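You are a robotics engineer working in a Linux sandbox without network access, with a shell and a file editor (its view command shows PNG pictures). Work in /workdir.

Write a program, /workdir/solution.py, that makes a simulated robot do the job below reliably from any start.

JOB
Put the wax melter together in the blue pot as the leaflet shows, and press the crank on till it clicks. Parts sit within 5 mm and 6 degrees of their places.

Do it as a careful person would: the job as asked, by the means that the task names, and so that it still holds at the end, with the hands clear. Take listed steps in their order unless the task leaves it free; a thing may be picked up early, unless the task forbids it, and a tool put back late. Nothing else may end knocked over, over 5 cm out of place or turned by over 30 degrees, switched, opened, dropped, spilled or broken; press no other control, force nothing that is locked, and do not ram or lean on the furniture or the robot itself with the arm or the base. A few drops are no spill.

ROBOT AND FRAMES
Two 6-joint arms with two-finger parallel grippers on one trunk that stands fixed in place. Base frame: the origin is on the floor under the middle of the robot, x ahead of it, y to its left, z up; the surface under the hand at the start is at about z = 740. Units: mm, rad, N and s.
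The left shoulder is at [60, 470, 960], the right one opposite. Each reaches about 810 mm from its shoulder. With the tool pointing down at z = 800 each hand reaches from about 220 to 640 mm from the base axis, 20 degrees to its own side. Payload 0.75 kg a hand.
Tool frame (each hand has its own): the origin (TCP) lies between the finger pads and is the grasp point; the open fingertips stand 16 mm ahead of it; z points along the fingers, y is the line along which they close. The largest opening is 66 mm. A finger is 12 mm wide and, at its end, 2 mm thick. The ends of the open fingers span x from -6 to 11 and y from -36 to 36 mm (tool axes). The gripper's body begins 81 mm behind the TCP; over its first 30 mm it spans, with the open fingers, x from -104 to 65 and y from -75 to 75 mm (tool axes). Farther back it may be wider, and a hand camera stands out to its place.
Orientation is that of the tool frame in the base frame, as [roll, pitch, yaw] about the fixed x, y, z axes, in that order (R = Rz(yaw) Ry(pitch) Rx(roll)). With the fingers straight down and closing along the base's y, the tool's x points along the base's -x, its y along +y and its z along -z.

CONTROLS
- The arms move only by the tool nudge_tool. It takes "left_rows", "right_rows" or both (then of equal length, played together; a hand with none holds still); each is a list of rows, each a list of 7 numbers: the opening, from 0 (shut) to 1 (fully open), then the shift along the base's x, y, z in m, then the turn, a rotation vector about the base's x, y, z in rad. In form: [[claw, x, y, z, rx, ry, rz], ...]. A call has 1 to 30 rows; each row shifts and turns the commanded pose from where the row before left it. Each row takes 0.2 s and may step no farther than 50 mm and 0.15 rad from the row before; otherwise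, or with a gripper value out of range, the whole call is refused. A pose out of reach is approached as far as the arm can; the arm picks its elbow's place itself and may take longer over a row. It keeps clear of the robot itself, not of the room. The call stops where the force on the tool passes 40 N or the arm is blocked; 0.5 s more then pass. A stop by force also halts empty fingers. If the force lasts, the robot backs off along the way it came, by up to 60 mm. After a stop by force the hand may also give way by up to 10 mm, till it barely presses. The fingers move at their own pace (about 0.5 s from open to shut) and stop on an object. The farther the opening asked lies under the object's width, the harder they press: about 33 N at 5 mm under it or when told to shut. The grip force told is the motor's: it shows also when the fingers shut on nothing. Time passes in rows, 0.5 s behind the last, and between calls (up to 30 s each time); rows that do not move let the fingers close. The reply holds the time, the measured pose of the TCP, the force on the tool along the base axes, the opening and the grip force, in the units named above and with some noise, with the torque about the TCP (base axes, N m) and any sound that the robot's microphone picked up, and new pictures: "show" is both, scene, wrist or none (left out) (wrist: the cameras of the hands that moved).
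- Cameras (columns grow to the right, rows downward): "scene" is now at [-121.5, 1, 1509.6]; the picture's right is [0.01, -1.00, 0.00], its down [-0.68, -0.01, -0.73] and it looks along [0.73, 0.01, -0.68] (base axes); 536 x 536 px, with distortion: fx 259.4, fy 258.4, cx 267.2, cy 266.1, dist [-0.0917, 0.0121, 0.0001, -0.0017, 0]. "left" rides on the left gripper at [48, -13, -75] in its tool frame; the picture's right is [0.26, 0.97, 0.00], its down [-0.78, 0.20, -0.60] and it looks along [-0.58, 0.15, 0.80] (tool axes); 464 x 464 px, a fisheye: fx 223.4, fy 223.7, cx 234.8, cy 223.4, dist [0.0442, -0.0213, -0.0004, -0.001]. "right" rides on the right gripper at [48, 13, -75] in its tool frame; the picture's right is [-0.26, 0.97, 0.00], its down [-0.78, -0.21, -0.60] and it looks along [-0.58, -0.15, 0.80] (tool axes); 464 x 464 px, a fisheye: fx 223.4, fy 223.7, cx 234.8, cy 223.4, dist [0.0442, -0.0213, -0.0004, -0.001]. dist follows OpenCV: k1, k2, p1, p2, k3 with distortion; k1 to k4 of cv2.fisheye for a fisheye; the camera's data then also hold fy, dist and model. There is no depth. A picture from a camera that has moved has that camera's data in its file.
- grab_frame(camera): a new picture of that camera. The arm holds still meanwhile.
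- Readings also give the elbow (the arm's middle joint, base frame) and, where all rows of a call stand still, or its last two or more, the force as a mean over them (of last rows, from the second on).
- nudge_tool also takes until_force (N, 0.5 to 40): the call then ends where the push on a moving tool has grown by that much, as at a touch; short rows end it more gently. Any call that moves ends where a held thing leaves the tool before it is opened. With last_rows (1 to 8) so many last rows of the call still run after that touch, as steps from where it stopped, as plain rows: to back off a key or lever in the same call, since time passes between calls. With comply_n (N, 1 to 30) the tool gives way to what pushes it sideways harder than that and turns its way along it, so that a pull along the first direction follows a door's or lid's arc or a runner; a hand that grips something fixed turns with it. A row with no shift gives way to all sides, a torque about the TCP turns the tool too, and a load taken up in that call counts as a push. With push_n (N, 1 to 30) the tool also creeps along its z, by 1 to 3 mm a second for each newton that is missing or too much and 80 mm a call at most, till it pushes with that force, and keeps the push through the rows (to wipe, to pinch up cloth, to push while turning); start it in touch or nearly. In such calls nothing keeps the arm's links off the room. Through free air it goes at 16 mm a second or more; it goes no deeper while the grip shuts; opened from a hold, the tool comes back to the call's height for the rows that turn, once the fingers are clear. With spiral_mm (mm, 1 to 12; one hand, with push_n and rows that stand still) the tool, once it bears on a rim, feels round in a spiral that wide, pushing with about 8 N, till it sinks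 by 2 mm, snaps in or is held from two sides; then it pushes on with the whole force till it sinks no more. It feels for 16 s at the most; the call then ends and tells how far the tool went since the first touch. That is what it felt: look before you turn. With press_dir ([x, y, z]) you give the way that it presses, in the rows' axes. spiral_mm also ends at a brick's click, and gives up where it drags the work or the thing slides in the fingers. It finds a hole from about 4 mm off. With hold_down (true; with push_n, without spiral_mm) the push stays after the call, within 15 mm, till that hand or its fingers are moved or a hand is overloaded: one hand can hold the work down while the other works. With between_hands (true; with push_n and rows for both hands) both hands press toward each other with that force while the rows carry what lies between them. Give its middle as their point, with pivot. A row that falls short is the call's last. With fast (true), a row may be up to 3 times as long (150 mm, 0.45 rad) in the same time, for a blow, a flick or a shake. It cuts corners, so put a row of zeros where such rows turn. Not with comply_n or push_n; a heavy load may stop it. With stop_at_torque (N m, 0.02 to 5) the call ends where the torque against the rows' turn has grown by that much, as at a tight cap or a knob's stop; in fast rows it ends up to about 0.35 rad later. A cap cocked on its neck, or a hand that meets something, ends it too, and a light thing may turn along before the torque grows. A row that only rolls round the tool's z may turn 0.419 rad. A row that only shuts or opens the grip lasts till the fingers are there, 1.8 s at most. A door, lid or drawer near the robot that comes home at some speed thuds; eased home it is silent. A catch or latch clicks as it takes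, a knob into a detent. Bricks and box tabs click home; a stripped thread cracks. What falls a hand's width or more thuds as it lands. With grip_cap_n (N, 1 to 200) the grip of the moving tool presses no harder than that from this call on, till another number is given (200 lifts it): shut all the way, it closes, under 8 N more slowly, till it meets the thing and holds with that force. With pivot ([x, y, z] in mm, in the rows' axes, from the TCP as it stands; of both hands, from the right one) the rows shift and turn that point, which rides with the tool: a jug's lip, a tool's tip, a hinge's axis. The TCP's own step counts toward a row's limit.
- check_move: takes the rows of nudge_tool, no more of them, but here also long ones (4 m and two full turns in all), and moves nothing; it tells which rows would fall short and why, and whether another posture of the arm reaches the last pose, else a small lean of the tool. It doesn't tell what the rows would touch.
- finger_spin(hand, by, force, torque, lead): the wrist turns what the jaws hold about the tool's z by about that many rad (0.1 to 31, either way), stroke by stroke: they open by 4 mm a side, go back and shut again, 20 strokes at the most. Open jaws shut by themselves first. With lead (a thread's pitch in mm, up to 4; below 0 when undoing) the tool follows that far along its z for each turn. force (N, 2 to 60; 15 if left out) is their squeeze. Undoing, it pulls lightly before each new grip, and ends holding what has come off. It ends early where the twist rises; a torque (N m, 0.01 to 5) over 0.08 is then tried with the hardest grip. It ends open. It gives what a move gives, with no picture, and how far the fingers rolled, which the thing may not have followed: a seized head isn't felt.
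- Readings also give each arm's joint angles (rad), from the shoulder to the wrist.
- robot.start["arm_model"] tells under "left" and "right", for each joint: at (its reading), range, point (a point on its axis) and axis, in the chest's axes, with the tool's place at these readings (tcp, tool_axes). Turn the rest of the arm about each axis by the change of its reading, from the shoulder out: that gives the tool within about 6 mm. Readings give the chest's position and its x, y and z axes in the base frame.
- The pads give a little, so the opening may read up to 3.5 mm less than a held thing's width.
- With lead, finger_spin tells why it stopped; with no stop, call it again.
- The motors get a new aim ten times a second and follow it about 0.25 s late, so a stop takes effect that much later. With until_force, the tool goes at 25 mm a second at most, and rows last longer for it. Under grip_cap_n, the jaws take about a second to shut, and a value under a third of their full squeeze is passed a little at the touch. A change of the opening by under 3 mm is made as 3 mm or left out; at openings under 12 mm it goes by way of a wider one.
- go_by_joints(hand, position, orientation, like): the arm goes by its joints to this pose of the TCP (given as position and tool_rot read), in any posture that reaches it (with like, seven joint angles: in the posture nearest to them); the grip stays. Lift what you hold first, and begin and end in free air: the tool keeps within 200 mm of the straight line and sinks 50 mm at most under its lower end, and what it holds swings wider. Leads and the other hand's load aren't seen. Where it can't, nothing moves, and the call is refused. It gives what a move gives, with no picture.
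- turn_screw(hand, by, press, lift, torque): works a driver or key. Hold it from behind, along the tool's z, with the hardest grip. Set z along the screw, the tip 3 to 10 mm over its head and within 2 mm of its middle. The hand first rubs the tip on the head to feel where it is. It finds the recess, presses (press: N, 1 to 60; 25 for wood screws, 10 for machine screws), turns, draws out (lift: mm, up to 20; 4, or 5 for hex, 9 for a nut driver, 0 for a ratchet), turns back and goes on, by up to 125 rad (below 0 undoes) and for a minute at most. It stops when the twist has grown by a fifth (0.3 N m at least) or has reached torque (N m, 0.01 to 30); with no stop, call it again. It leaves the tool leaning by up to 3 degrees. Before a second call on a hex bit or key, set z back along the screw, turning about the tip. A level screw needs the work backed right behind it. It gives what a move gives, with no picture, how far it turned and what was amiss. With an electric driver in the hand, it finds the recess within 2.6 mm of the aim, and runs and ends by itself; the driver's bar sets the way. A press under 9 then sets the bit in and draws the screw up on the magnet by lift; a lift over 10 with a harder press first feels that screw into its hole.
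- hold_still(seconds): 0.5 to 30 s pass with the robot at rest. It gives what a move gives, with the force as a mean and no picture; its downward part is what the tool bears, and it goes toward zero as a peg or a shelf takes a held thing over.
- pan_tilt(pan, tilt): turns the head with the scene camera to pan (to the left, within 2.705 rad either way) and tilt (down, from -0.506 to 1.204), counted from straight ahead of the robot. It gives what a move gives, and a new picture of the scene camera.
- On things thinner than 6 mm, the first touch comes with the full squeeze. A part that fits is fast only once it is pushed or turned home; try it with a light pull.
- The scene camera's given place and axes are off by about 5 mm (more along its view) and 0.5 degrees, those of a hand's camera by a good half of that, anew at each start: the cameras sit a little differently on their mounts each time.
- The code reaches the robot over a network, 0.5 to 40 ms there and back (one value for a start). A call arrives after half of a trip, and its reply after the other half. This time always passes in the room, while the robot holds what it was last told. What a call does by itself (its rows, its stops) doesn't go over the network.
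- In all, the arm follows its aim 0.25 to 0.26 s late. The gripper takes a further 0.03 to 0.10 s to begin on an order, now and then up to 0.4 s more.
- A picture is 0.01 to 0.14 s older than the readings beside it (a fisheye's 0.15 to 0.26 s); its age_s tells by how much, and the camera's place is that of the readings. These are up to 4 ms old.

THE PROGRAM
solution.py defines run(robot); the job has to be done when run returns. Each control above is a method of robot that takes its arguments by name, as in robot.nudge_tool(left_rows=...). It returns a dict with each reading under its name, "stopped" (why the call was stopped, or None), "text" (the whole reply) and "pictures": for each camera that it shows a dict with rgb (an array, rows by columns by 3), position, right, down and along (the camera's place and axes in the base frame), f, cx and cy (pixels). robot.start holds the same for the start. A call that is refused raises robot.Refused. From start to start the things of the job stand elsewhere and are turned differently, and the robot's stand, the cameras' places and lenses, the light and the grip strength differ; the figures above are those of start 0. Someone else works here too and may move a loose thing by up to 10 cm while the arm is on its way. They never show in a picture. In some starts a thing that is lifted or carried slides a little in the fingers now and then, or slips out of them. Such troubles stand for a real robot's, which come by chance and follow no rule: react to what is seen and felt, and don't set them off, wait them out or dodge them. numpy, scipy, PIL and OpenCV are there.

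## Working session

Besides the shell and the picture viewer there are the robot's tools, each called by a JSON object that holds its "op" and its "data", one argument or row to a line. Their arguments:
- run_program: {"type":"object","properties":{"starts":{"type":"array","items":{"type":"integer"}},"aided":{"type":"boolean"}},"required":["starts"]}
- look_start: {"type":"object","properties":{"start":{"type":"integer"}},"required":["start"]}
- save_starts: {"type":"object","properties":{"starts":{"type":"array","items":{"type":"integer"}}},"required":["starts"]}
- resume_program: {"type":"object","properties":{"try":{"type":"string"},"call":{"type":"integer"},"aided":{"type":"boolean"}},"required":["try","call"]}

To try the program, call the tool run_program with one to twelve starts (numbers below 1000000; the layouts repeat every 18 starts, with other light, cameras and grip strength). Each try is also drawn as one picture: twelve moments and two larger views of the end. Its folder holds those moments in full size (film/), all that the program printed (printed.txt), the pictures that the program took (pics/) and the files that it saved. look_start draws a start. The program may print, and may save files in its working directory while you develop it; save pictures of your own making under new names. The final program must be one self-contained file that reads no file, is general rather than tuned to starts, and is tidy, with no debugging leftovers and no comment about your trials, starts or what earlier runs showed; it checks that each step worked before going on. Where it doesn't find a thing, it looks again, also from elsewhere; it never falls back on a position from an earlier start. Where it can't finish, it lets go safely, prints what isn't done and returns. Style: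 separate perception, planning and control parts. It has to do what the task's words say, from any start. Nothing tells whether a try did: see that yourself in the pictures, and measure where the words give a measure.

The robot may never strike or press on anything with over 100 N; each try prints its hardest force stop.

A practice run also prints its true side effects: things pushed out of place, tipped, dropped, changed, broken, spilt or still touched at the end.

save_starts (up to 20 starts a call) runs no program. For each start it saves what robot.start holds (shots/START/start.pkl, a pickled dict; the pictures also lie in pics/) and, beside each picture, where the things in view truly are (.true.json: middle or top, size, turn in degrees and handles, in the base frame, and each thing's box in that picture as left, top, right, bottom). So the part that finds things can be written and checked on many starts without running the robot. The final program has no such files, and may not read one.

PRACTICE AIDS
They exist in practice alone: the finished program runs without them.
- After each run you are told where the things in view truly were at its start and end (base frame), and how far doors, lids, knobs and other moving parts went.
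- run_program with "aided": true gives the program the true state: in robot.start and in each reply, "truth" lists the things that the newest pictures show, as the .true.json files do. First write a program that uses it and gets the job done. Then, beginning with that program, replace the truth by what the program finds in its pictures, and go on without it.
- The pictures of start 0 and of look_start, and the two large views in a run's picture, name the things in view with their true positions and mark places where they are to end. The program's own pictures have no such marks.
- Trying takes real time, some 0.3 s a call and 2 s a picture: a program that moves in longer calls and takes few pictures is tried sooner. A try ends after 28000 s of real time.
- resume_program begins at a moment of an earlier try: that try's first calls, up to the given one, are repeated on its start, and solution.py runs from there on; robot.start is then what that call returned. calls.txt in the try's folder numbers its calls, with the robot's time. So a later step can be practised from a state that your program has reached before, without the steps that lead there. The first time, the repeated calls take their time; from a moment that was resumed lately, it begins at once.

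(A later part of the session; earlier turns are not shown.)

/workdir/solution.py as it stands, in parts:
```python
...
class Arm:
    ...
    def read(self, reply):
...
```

{"op": "run_program", "data": {
  "starts": [102,103,104,105,106,107,108,109,111,112,113,128],
  "aided": true
}}

```text
start 102: the program ran to its end; ended at 786 s after 469 calls; force stops 0; side effects: none; picture: runs/021_start102/film.png
truly, at the start (base frame, mm): water pot middle [568.0, -17.0, 807.0], turned -61.0 degrees; trivet middle [428.0, 242.0, 751.0], turned -90.0 degrees; wax pot middle [566.0, 306.0, 791.0], turned -90.0 degrees; stirrer middle [401.0, -275.0, 820.0], turned -88.0 degrees; melter lid middle [540.0, -282.0, 766.0], turned -88.0 degrees; wax strainer middle [531.0, 178.0, 760.0], turned 87.0 degrees; stopper middle [413.0, 352.0, 755.0], turned -90.0 degrees; dial thermometer middle [404.0, -366.0, 784.0], turned -89.0 degrees; crank middle [558.0, -400.0, 753.0], turned -162.0 degrees; stirrer block middle [402.0, -305.0, 760.0], turned -88.0 degrees; pot tray middle [498.0, 270.0, 746.0], turned -90.0 degrees; lid tray middle [497.0, -318.0, 746.0], turned -88.0 degrees
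truly, at the end (base frame, mm): water pot middle [571.0, -18.0, 807.0], turned -61.0 degrees; trivet middle [563.0, -24.0, 752.0], turned -62.0 degrees; wax pot middle [562.0, -24.0, 807.0], turned -82.0 degrees; stirrer middle [562.0, -25.0, 835.0], turned -61.0 degrees; melter lid middle [579.0, -16.0, 870.0], turned -60.0 degrees; wax strainer middle [547.0, 4.0, 855.0], turned 46.0 degrees; stopper middle [547.0, 3.0, 874.0], turned -131.0 degrees; dial thermometer middle [582.0, -59.0, 848.0], turned -61.0 degrees; crank middle [539.0, -38.0, 914.0], turned -61.0 degrees; stirrer block middle [401.0, -307.0, 760.0], turned -88.0 degrees; lid tray middle [497.0, -318.0, 746.0], turned -88.0 degrees; pot tray middle [498.0, 270.0, 746.0], turned -90.0 degrees
107 lowered trivet False off 1.1,-1.5,70.9,-2.8,-2.2,-0.0
421 ! ['heard: snap']
465 The wax melter is put together.
469 clock 785.6 cpu 133 wall 1333

start 103: the program ran to its end; ended at 748 s after 424 calls; force stops 0; side effects: none; picture: runs/021_start103/film.png
truly, at the start (base frame, mm): water pot middle [515.0, -29.0, 807.0], turned -98.0 degrees; trivet middle [382.0, 232.0, 751.0], turned -88.0 degrees; wax pot middle [517.0, 301.0, 791.0], turned -88.0 degrees; stirrer middle [337.0, -282.0, 820.0], turned -83.0 degrees; melter lid middle [476.0, -276.0, 766.0], turned -83.0 degrees; wax strainer middle [543.0, 162.0, 760.0], turned -137.0 degrees; stopper middle [363.0, 342.0, 755.0], turned -88.0 degrees; dial thermometer middle [348.0, -372.0, 784.0], turned -83.0 degrees; crank middle [504.0, -383.0, 762.0], turned -83.0 degrees; stirrer block middle [340.0, -312.0, 760.0], turned -83.0 degrees; lid tray middle [436.0, -316.0, 746.0], turned -83.0 degrees; pot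 tray middle [451.0, 263.0, 746.0], turned -88.0 degrees
truly, at the end (base frame, mm): water pot middle [518.0, -32.0, 807.0], turned -103.0 degrees; trivet middle [508.0, -30.0, 752.0], turned -102.0 degrees; wax pot middle [506.0, -31.0, 807.0], turned -144.0 degrees; stirrer middle [506.0, -31.0, 835.0], turned -102.0 degrees; melter lid middle [526.0, -34.0, 870.0], turned -101.0 degrees; wax strainer middle [514.0, 3.0, 855.0], turned 166.0 degrees; stopper middle [514.0, 2.0, 874.0], turned -168.0 degrees; dial thermometer middle [500.0, -68.0, 848.0], turned -101.0 degrees; crank middle [481.0, -24.0, 914.0], turned -104.0 degrees; stirrer block middle [340.0, -313.0, 760.0], turned -82.0 degrees; lid tray middle [436.0, -316.0, 746.0], turned -83.0 degrees; pot tray middle [451.0, 263.0, 746.0], turned -88.0 degrees
374 ! ['heard: snap']
420 The wax melter is put together.
424 clock 747.8 cpu 124 wall 1275

start 104: the program ran to its end; ended at 841 s after 462 calls; force stops 0; side effects: none; picture: runs/021_start104/film.png
truly, at the start (base frame, mm): water pot middle [434.0, -24.0, 807.0], turned 92.0 degrees; trivet middle [328.0, 242.0, 751.0], turned -90.0 degrees; wax pot middle [466.0, 306.0, 791.0], turned -90.0 degrees; stirrer middle [289.0, -264.0, 820.0], turned -90.0 degrees; melter lid middle [428.0, -274.0, 766.0], turned -90.0 degrees; wax strainer middle [464.0, 181.0, 760.0], turned -47.0 degrees; stopper middle [313.0, 352.0, 755.0], turned -90.0 degrees; dial thermometer middle [289.0, -355.0, 784.0], turned -90.0 degrees; crank middle [442.0, -384.0, 762.0], turned -90.0 degrees; stirrer block middle [289.0, -294.0, 760.0], turned -90.0 degrees; lid tray middle [384.0, -309.0, 746.0], turned -90.0 degrees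; pot tray middle [398.0, 270.0, 746.0], turned -90.0 degrees; melter leaflet middle [724.0, -39.0, 873.0], turned -105.0 degrees
truly, at the end (base frame, mm): water pot middle [434.0, -24.0, 807.0], turned 88.0 degrees; wax pot middle [446.0, -26.0, 807.0], turned -112.0 degrees; stirrer middle [447.0, -26.0, 835.0], turned -92.0 degrees; melter lid middle [428.0, -24.0, 871.0], turned 87.0 degrees; wax strainer middle [445.0, -60.0, 855.0], turned -94.0 degrees; stopper middle [445.0, -59.0, 874.0], turned -160.0 degrees; dial thermometer middle [449.0, 13.0, 848.0], turned 87.0 degrees; crank middle [475.0, -26.0, 914.0], turned 89.0 degrees; stirrer block middle [288.0, -296.0, 760.0], turned -90.0 degrees; lid tray middle [384.0, -309.0, 746.0], turned -90.0 degrees; pot tray middle [398.0, 270.0, 746.0], turned -90.0 degrees
76 Trying again, as the pot is no longer where it was.
418 ! ['heard: snap']
459 The wax melter is put together.
462 clock 841.3 cpu 149 wall 1400

start 105: the program ran to its end; ended at 762 s after 447 calls; force stops 0; side effects: none; picture: runs/021_start105/film.png
truly, at the start (base frame, mm): water pot middle [435.0, -15.0, 807.0], turned -91.0 degrees; trivet middle [328.0, 242.0, 751.0], turned -90.0 degrees; wax pot middle [466.0, 306.0, 791.0], turned -90.0 degrees; stirrer middle [303.0, -265.0, 820.0], turned -90.0 degrees; melter lid middle [442.0, -275.0, 766.0], turned -90.0 degrees; wax strainer middle [439.0, 189.0, 760.0], turned 88.0 degrees; stopper middle [313.0, 352.0, 755.0], turned -90.0 degrees; dial thermometer middle [303.0, -356.0, 784.0], turned -90.0 degrees; crank middle [457.0, -385.0, 762.0], turned -90.0 degrees; stirrer block middle [303.0, -295.0, 760.0], turned -90.0 degrees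; lid tray middle [398.0, -310.0, 746.0], turned -90.0 degrees; pot tray middle [398.0, 270.0, 746.0], turned -90.0 degrees; melter leaflet middle [738.0, -34.0, 873.0], turned -93.0 degrees
truly, at the end (base frame, mm): water pot middle [437.0, -17.0, 807.0], turned -96.0 degrees; trivet middle [427.0, -15.0, 752.0], turned -96.0 degrees; wax pot middle [428.0, -16.0, 807.0], turned -136.0 degrees; stirrer middle [427.0, -16.0, 835.0], turned -95.0 degrees; melter lid middle [447.0, -17.0, 870.0], turned -96.0 degrees; wax strainer middle [433.0, 19.0, 855.0], turned 38.0 degrees; stopper middle [433.0, 18.0, 874.0], turned -163.0 degrees; dial thermometer middle [424.0, -54.0, 848.0], turned -96.0 degrees; crank middle [401.0, -12.0, 914.0], turned -96.0 degrees; stirrer block middle [302.0, -296.0, 760.0], turned -90.0 degrees; lid tray middle [398.0, -310.0, 746.0], turned -90.0 degrees; pot tray middle [398.0, 270.0, 746.0], turned -90.0 degrees
150 lowered wax pot False off 0.3,-2.4,5.7,-0.4,0.0,0.0
401 ! ['heard: snap']
443 The wax melter is put together.
447 clock 762.1 cpu 125 wall 1260

start 106: the program ran to its end; ended at 798 s after 453 calls; force stops 0; side effects: none; picture: runs/021_start106/film.png
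truly, at the start (base frame, mm): water pot middle [463.0, -92.0, 807.0], turned -83.0 degrees; trivet middle [328.0, 142.0, 751.0], turned -90.0 degrees; wax pot middle [466.0, 206.0, 791.0], turned -90.0 degrees; stirrer middle [299.0, -363.0, 820.0], turned -94.0 degrees; melter lid middle [437.0, -383.0, 766.0], turned -94.0 degrees; wax strainer middle [438.0, 76.0, 760.0], turned -66.0 degrees; stopper middle [313.0, 252.0, 755.0], turned -90.0 degrees; dial thermometer middle [293.0, -454.0, 784.0], turned -94.0 degrees; crank middle [444.0, -494.0, 762.0], turned -94.0 degrees; pot tray middle [398.0, 170.0, 746.0], turned -90.0 degrees; stirrer block middle [297.0, -393.0, 760.0], turned -94.0 degrees; lid tray middle [391.0, -415.0, 746.0], turned -94.0 degrees; melter leaflet middle [705.0, -88.0, 873.0], turned -91.0 degrees
truly, at the end (base frame, mm): water pot middle [468.0, -94.0, 807.0], turned -80.0 degrees; trivet middle [457.0, -95.0, 752.0], turned -79.0 degrees; wax pot middle [457.0, -96.0, 807.0], turned -124.0 degrees; stirrer middle [456.0, -96.0, 835.0], turned -79.0 degrees; melter lid middle [475.0, -92.0, 870.0], turned -79.0 degrees; wax strainer middle [450.0, -63.0, 855.0], turned -103.0 degrees; stopper middle [450.0, -63.0, 874.0], turned -125.0 degrees; dial thermometer middle [464.0, -133.0, 848.0], turned -79.0 degrees; crank middle [429.0, -100.0, 914.0], turned -80.0 degrees; stirrer block middle [295.0, -394.0, 760.0], turned -93.0 degrees; lid tray middle [391.0, -415.0, 746.0], turned -94.0 degrees
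239 Trying again, as the strainer is not between the fingers.
403 ! ['heard: snap']
449 The wax melter is put together.
453 clock 798.5 cpu 148 wall 1351

start 107: the program ran to its end; ended at 769 s after 440 calls; force stops 0; side effects: none; picture: runs/021_start107/film.png
truly, at the start (base frame, mm): water pot middle [448.0, -57.0, 807.0], turned -76.0 degrees; trivet middle [328.0, 192.0, 751.0], turned -90.0 degrees; wax pot middle [466.0, 256.0, 791.0], turned -90.0 degrees; stirrer middle [294.0, -317.0, 820.0], turned -90.0 degrees; melter lid middle [433.0, -327.0, 766.0], turned -90.0 degrees; wax strainer middle [525.0, 123.0, 760.0], turned 15.0 degrees; stopper middle [313.0, 302.0, 755.0], turned -90.0 degrees; dial thermometer middle [294.0, -408.0, 784.0], turned -90.0 degrees; crank middle [447.0, -437.0, 762.0], turned -90.0 degrees; pot tray middle [398.0, 220.0, 746.0], turned -90.0 degrees; stirrer block middle [294.0, -347.0, 760.0], turned -90.0 degrees; lid tray middle [389.0, -362.0, 746.0], turned -90.0 degrees
truly, at the end (base frame, mm): water pot middle [378.0, -61.0, 807.0], turned -83.0 degrees; trivet middle [368.0, -62.0, 752.0], turned -82.0 degrees; wax pot middle [369.0, -63.0, 807.0], turned -103.0 degrees; stirrer middle [368.0, -63.0, 835.0], turned -82.0 degrees; melter lid middle [388.0, -60.0, 870.0], turned -83.0 degrees; wax strainer middle [365.0, -29.0, 855.0], turned -2.0 degrees; stopper middle [366.0, -30.0, 874.0], turned -131.0 degrees; dial thermometer middle [374.0, -101.0, 848.0], turned -82.0 degrees; crank middle [342.0, -65.0, 914.0], turned -84.0 degrees; stirrer block middle [292.0, -348.0, 760.0], turned -90.0 degrees; lid tray middle [389.0, -362.0, 746.0], turned -90.0 degrees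; pot tray middle [398.0, 220.0, 746.0], turned -90.0 degrees
52 Trying again, as the pot is no longer where it was.
396 ! ['heard: snap']
436 The wax melter is put together.
440 clock 768.9 cpu 137 wall 1272

start 108: the program ran to its end; ended at 864 s after 479 calls; force stops 0; side effects: none; picture: runs/021_start108/film.png
truly, at the start (base frame, mm): water pot middle [537.0, 18.0, 807.0], turned -167.0 degrees; trivet middle [378.0, 242.0, 751.0], turned -90.0 degrees; wax pot middle [516.0, 306.0, 791.0], turned -90.0 degrees; stirrer middle [353.0, -265.0, 820.0], turned -90.0 degrees; melter lid middle [492.0, -275.0, 766.0], turned -90.0 degrees; wax strainer middle [541.0, 201.0, 760.0], turned -84.0 degrees; stopper middle [363.0, 352.0, 755.0], turned -90.0 degrees; dial thermometer middle [353.0, -356.0, 784.0], turned -90.0 degrees; crank middle [537.0, -392.0, 753.0], turned 17.0 degrees; stirrer block middle [353.0, -295.0, 760.0], turned -90.0 degrees; pot tray middle [448.0, 270.0, 746.0], turned -90.0 degrees; lid tray middle [448.0, -310.0, 746.0], turned -90.0 degrees
truly, at the end (base frame, mm): water pot middle [535.0, 19.0, 807.0], turned -170.0 degrees; wax pot middle [534.0, 29.0, 807.0], turned -100.0 degrees; melter lid middle [537.0, 11.0, 870.0], turned -172.0 degrees; wax strainer middle [569.0, 34.0, 855.0], turned -52.0 degrees; stopper middle [569.0, 33.0, 874.0], turned -82.0 degrees; dial thermometer middle [497.0, 25.0, 848.0], turned -171.0 degrees; crank middle [531.0, 57.0, 914.0], turned -172.0 degrees; stirrer block middle [353.0, -297.0, 760.0], turned -89.0 degrees; lid tray middle [448.0, -310.0, 746.0], turned -90.0 degrees; pot tray middle [448.0, 270.0, 746.0], turned -90.0 degrees
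275 Trying again, as the stopper is no longer where it was.
431 ! ['heard: snap']
475 The wax melter is put together.
479 clock 864.1 cpu 149 wall 1404

start 109: the program ran to its end; ended at 756 s after 413 calls; force stops 0; side effects: none; picture: runs/021_start109/film.png
truly, at the start (base frame, mm): water pot middle [459.0, -23.0, 807.0], turned -129.0 degrees; trivet middle [328.0, 242.0, 751.0], turned -90.0 degrees; wax pot middle [466.0, 306.0, 791.0], turned -90.0 degrees; stirrer middle [289.0, -265.0, 820.0], turned -92.0 degrees; melter lid middle [427.0, -280.0, 766.0], turned -92.0 degrees; wax strainer middle [479.0, 177.0, 760.0], turned -166.0 degrees; stopper middle [313.0, 352.0, 755.0], turned -90.0 degrees; dial thermometer middle [285.0, -355.0, 784.0], turned -92.0 degrees; crank middle [437.0, -391.0, 762.0], turned -92.0 degrees; pot tray middle [398.0, 270.0, 746.0], turned -90.0 degrees; stirrer block middle [287.0, -294.0, 760.0], turned -92.0 degrees; lid tray middle [382.0, -313.0, 746.0], turned -92.0 degrees
truly, at the end (base frame, mm): water pot middle [465.0, -24.0, 807.0], turned -132.0 degrees; wax pot middle [456.0, -16.0, 807.0], turned -129.0 degrees; melter lid middle [471.0, -28.0, 870.0], turned -132.0 degrees; wax strainer middle [480.0, 10.0, 855.0], turned 107.0 degrees; stopper middle [480.0, 10.0, 874.0], turned 157.0 degrees; dial thermometer middle [430.0, -44.0, 848.0], turned -132.0 degrees; crank middle [437.0, 3.0, 914.0], turned -133.0 degrees; stirrer block middle [287.0, -296.0, 760.0], turned -92.0 degrees; lid tray middle [382.0, -313.0, 746.0], turned -92.0 degrees; pot tray middle [398.0, 270.0, 746.0], turned -90.0 degrees
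368 ! ['heard: snap']
410 The wax melter is put together.
413 clock 755.7 cpu 130 wall 1301

start 111: the program ran to its end; ended at 852 s after 477 calls; force stops 0; side effects: none; picture: runs/021_start111/film.png
truly, at the start (base frame, mm): water pot middle [478.0, -15.0, 807.0], turned 67.0 degrees; trivet middle [370.0, 259.0, 751.0], turned -96.0 degrees; wax pot middle [513.0, 309.0, 791.0], turned -96.0 degrees; stirrer middle [343.0, -265.0, 820.0], turned -93.0 degrees; melter lid middle [481.0, -282.0, 766.0], turned -93.0 degrees; wax strainer middle [488.0, 199.0, 760.0], turned 138.0 degrees; stopper middle [366.0, 370.0, 755.0], turned -96.0 degrees; dial thermometer middle [339.0, -356.0, 784.0], turned -93.0 degrees; crank middle [465.0, -377.0, 753.0], turned -130.0 degrees; stirrer block middle [342.0, -295.0, 760.0], turned -93.0 degrees; lid tray middle [436.0, -315.0, 746.0], turned -93.0 degrees; pot tray middle [442.0, 280.0, 746.0], turned -96.0 degrees
truly, at the end (base frame, mm): water pot middle [481.0, -14.0, 807.0], turned 68.0 degrees; wax pot middle [492.0, -19.0, 807.0], turned -142.0 degrees; stirrer middle [493.0, -19.0, 835.0], turned -112.0 degrees; melter lid middle [475.0, -11.0, 870.0], turned 67.0 degrees; wax strainer middle [480.0, -50.0, 855.0], turned 49.0 degrees; stopper middle [481.0, -50.0, 874.0], turned -164.0 degrees; dial thermometer middle [508.0, 17.0, 848.0], turned 68.0 degrees; crank middle [519.0, -29.0, 914.0], turned 69.0 degrees; stirrer block middle [342.0, -296.0, 760.0], turned -93.0 degrees; lid tray middle [436.0, -315.0, 746.0], turned -93.0 degrees; pot tray middle [442.0, 280.0, 746.0], turned -96.0 degrees
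85 ! ['stopped in row 6 (left hand): the held thing left the tool; the commanded pose is now the measured one']
85 Trying again, as a move was cut short (stopped in row 6 (left hand): the held thing left the tool; the commanded pose is now the measured one).
430 ! ['heard: snap']
474 The wax melter is put together.
477 clock 852.0 cpu 139 wall 1373

start 112: the program ran to its end; ended at 780 s after 446 calls; force stops 0; side effects: none; picture: runs/021_start112/film.png
truly, at the start (base frame, mm): water pot middle [529.0, -20.0, 807.0], turned -113.0 degrees; trivet middle [379.0, 241.0, 751.0], turned -89.0 degrees; wax pot middle [517.0, 307.0, 791.0], turned -89.0 degrees; stirrer middle [353.0, -265.0, 820.0], turned -90.0 degrees; melter lid middle [492.0, -275.0, 766.0], turned -90.0 degrees; wax strainer middle [526.0, 167.0, 760.0], turned 151.0 degrees; stopper middle [363.0, 351.0, 755.0], turned -89.0 degrees; dial thermometer middle [353.0, -356.0, 784.0], turned -90.0 degrees; crank middle [524.0, -388.0, 753.0], turned -111.0 degrees; pot tray middle [449.0, 270.0, 746.0], turned -89.0 degrees; stirrer block middle [353.0, -295.0, 760.0], turned -90.0 degrees; lid tray middle [448.0, -310.0, 746.0], turned -90.0 degrees
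truly, at the end (base frame, mm): water pot middle [531.0, -19.0, 807.0], turned -116.0 degrees; trivet middle [521.0, -14.0, 752.0], turned -116.0 degrees; wax pot middle [522.0, -14.0, 807.0], turned -115.0 degrees; stirrer middle [521.0, -14.0, 835.0], turned -118.0 degrees; melter lid middle [538.0, -22.0, 870.0], turned -116.0 degrees; wax strainer middle [535.0, 16.0, 855.0], turned 53.0 degrees; stopper middle [536.0, 16.0, 874.0], turned 177.0 degrees; dial thermometer middle [504.0, -49.0, 848.0], turned -117.0 degrees; crank middle [496.0, -2.0, 914.0], turned -115.0 degrees; stirrer block middle [352.0, -296.0, 760.0], turned -90.0 degrees; lid tray middle [448.0, -310.0, 746.0], turned -90.0 degrees; pot tray middle [449.0, 270.0, 746.0], turned -89.0 degrees
397 ! ['heard: snap']
442 The wax melter is put together.
446 clock 779.6 cpu 142 wall 1327

start 113: the program ran to its end; ended at 832 s after 461 calls; force stops 0; side effects: none; picture: runs/021_start113/film.png
truly, at the start (base frame, mm): water pot middle [497.0, -23.0, 807.0], turned 89.0 degrees; trivet middle [374.0, 243.0, 751.0], turned -101.0 degrees; wax pot middle [522.0, 280.0, 791.0], turned -101.0 degrees; stirrer middle [344.0, -262.0, 820.0], turned -93.0 degrees; melter lid middle [482.0, -278.0, 766.0], turned -93.0 degrees; wax strainer middle [522.0, 164.0, 760.0], turned -101.0 degrees; stopper middle [380.0, 354.0, 755.0], turned -101.0 degrees; dial thermometer middle [340.0, -353.0, 784.0], turned -93.0 degrees; crank middle [465.0, -389.0, 753.0], turned 157.0 degrees; stirrer block middle [342.0, -292.0, 760.0], turned -93.0 degrees; pot tray middle [448.0, 258.0, 746.0], turned -101.0 degrees; lid tray middle [437.0, -311.0, 746.0], turned -93.0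 degrees
truly, at the end (base frame, mm): water pot middle [500.0, -22.0, 807.0], turned 86.0 degrees; wax pot middle [512.0, -23.0, 807.0], turned -107.0 degrees; stirrer middle [513.0, -23.0, 835.0], turned -94.0 degrees; melter lid middle [494.0, -22.0, 871.0], turned 85.0 degrees; wax strainer middle [510.0, -58.0, 855.0], turned -172.0 degrees; stopper middle [510.0, -58.0, 874.0], turned -172.0 degrees; dial thermometer middle [516.0, 15.0, 848.0], turned 85.0 degrees; crank middle [540.0, -26.0, 914.0], turned 85.0 degrees; stirrer block middle [342.0, -293.0, 760.0], turned -93.0 degrees; lid tray middle [437.0, -311.0, 746.0], turned -93.0 degrees; pot tray middle [448.0, 258.0, 746.0], turned -101.0 degrees
413 ! ['heard: snap']
458 The wax melter is put together.
461 clock 832.3 cpu 142 wall 1421

start 128: the program ran to its end; ended at 947 s after 509 calls; force stops 0; side effects: none; picture: runs/021_start128/film.png
truly, at the start (base frame, mm): water pot middle [502.0, -67.0, 807.0], turned -179.0 degrees; trivet middle [377.0, 223.0, 751.0], turned -95.0 degrees; wax pot middle [520.0, 275.0, 791.0], turned -95.0 degrees; stirrer middle [343.0, -265.0, 820.0], turned -90.0 degrees; melter lid middle [482.0, -276.0, 766.0], turned -90.0 degrees; wax strainer middle [532.0, 160.0, 760.0], turned -95.0 degrees; stopper middle [372.0, 334.0, 755.0], turned -95.0 degrees; dial thermometer middle [343.0, -356.0, 784.0], turned -90.0 degrees; crank middle [506.0, -395.0, 753.0], turned -41.0 degrees; stirrer block middle [343.0, -295.0, 760.0], turned -90.0 degrees; pot tray middle [449.0, 245.0, 746.0], turned -95.0 degrees; lid tray middle [438.0, -311.0, 746.0], turned -90.0 degrees
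truly, at the end (base frame, mm): water pot middle [502.0, -70.0, 807.0], turned 167.0 degrees; wax pot middle [505.0, -60.0, 807.0], turned -132.0 degrees; stirrer middle [506.0, -60.0, 835.0], turned -11.0 degrees; melter lid middle [502.0, -78.0, 870.0], turned 168.0 degrees; wax strainer middle [540.0, -67.0, 855.0], turned -86.0 degrees; stopper middle [540.0, -67.0, 874.0], turned -85.0 degrees; dial thermometer middle [468.0, -52.0, 848.0], turned 169.0 degrees; crank middle [513.0, -33.0, 914.0], turned 166.0 degrees; stirrer block middle [341.0, -297.0, 760.0], turned -90.0 degrees; lid tray middle [438.0, -311.0, 746.0], turned -90.0 degrees
159 ! ['stopped in row 6 (right hand): the held thing left the tool; the commanded pose is now the measured one']
159 Trying again, as a move was cut short (stopped in row 6 (right hand): the held thing left the tool; the commanded pose is now the measured one).
462 ! ['heard: snap']
506 The wax melter is put together.
509 clock 946.8 cpu 399 wall 1776
```

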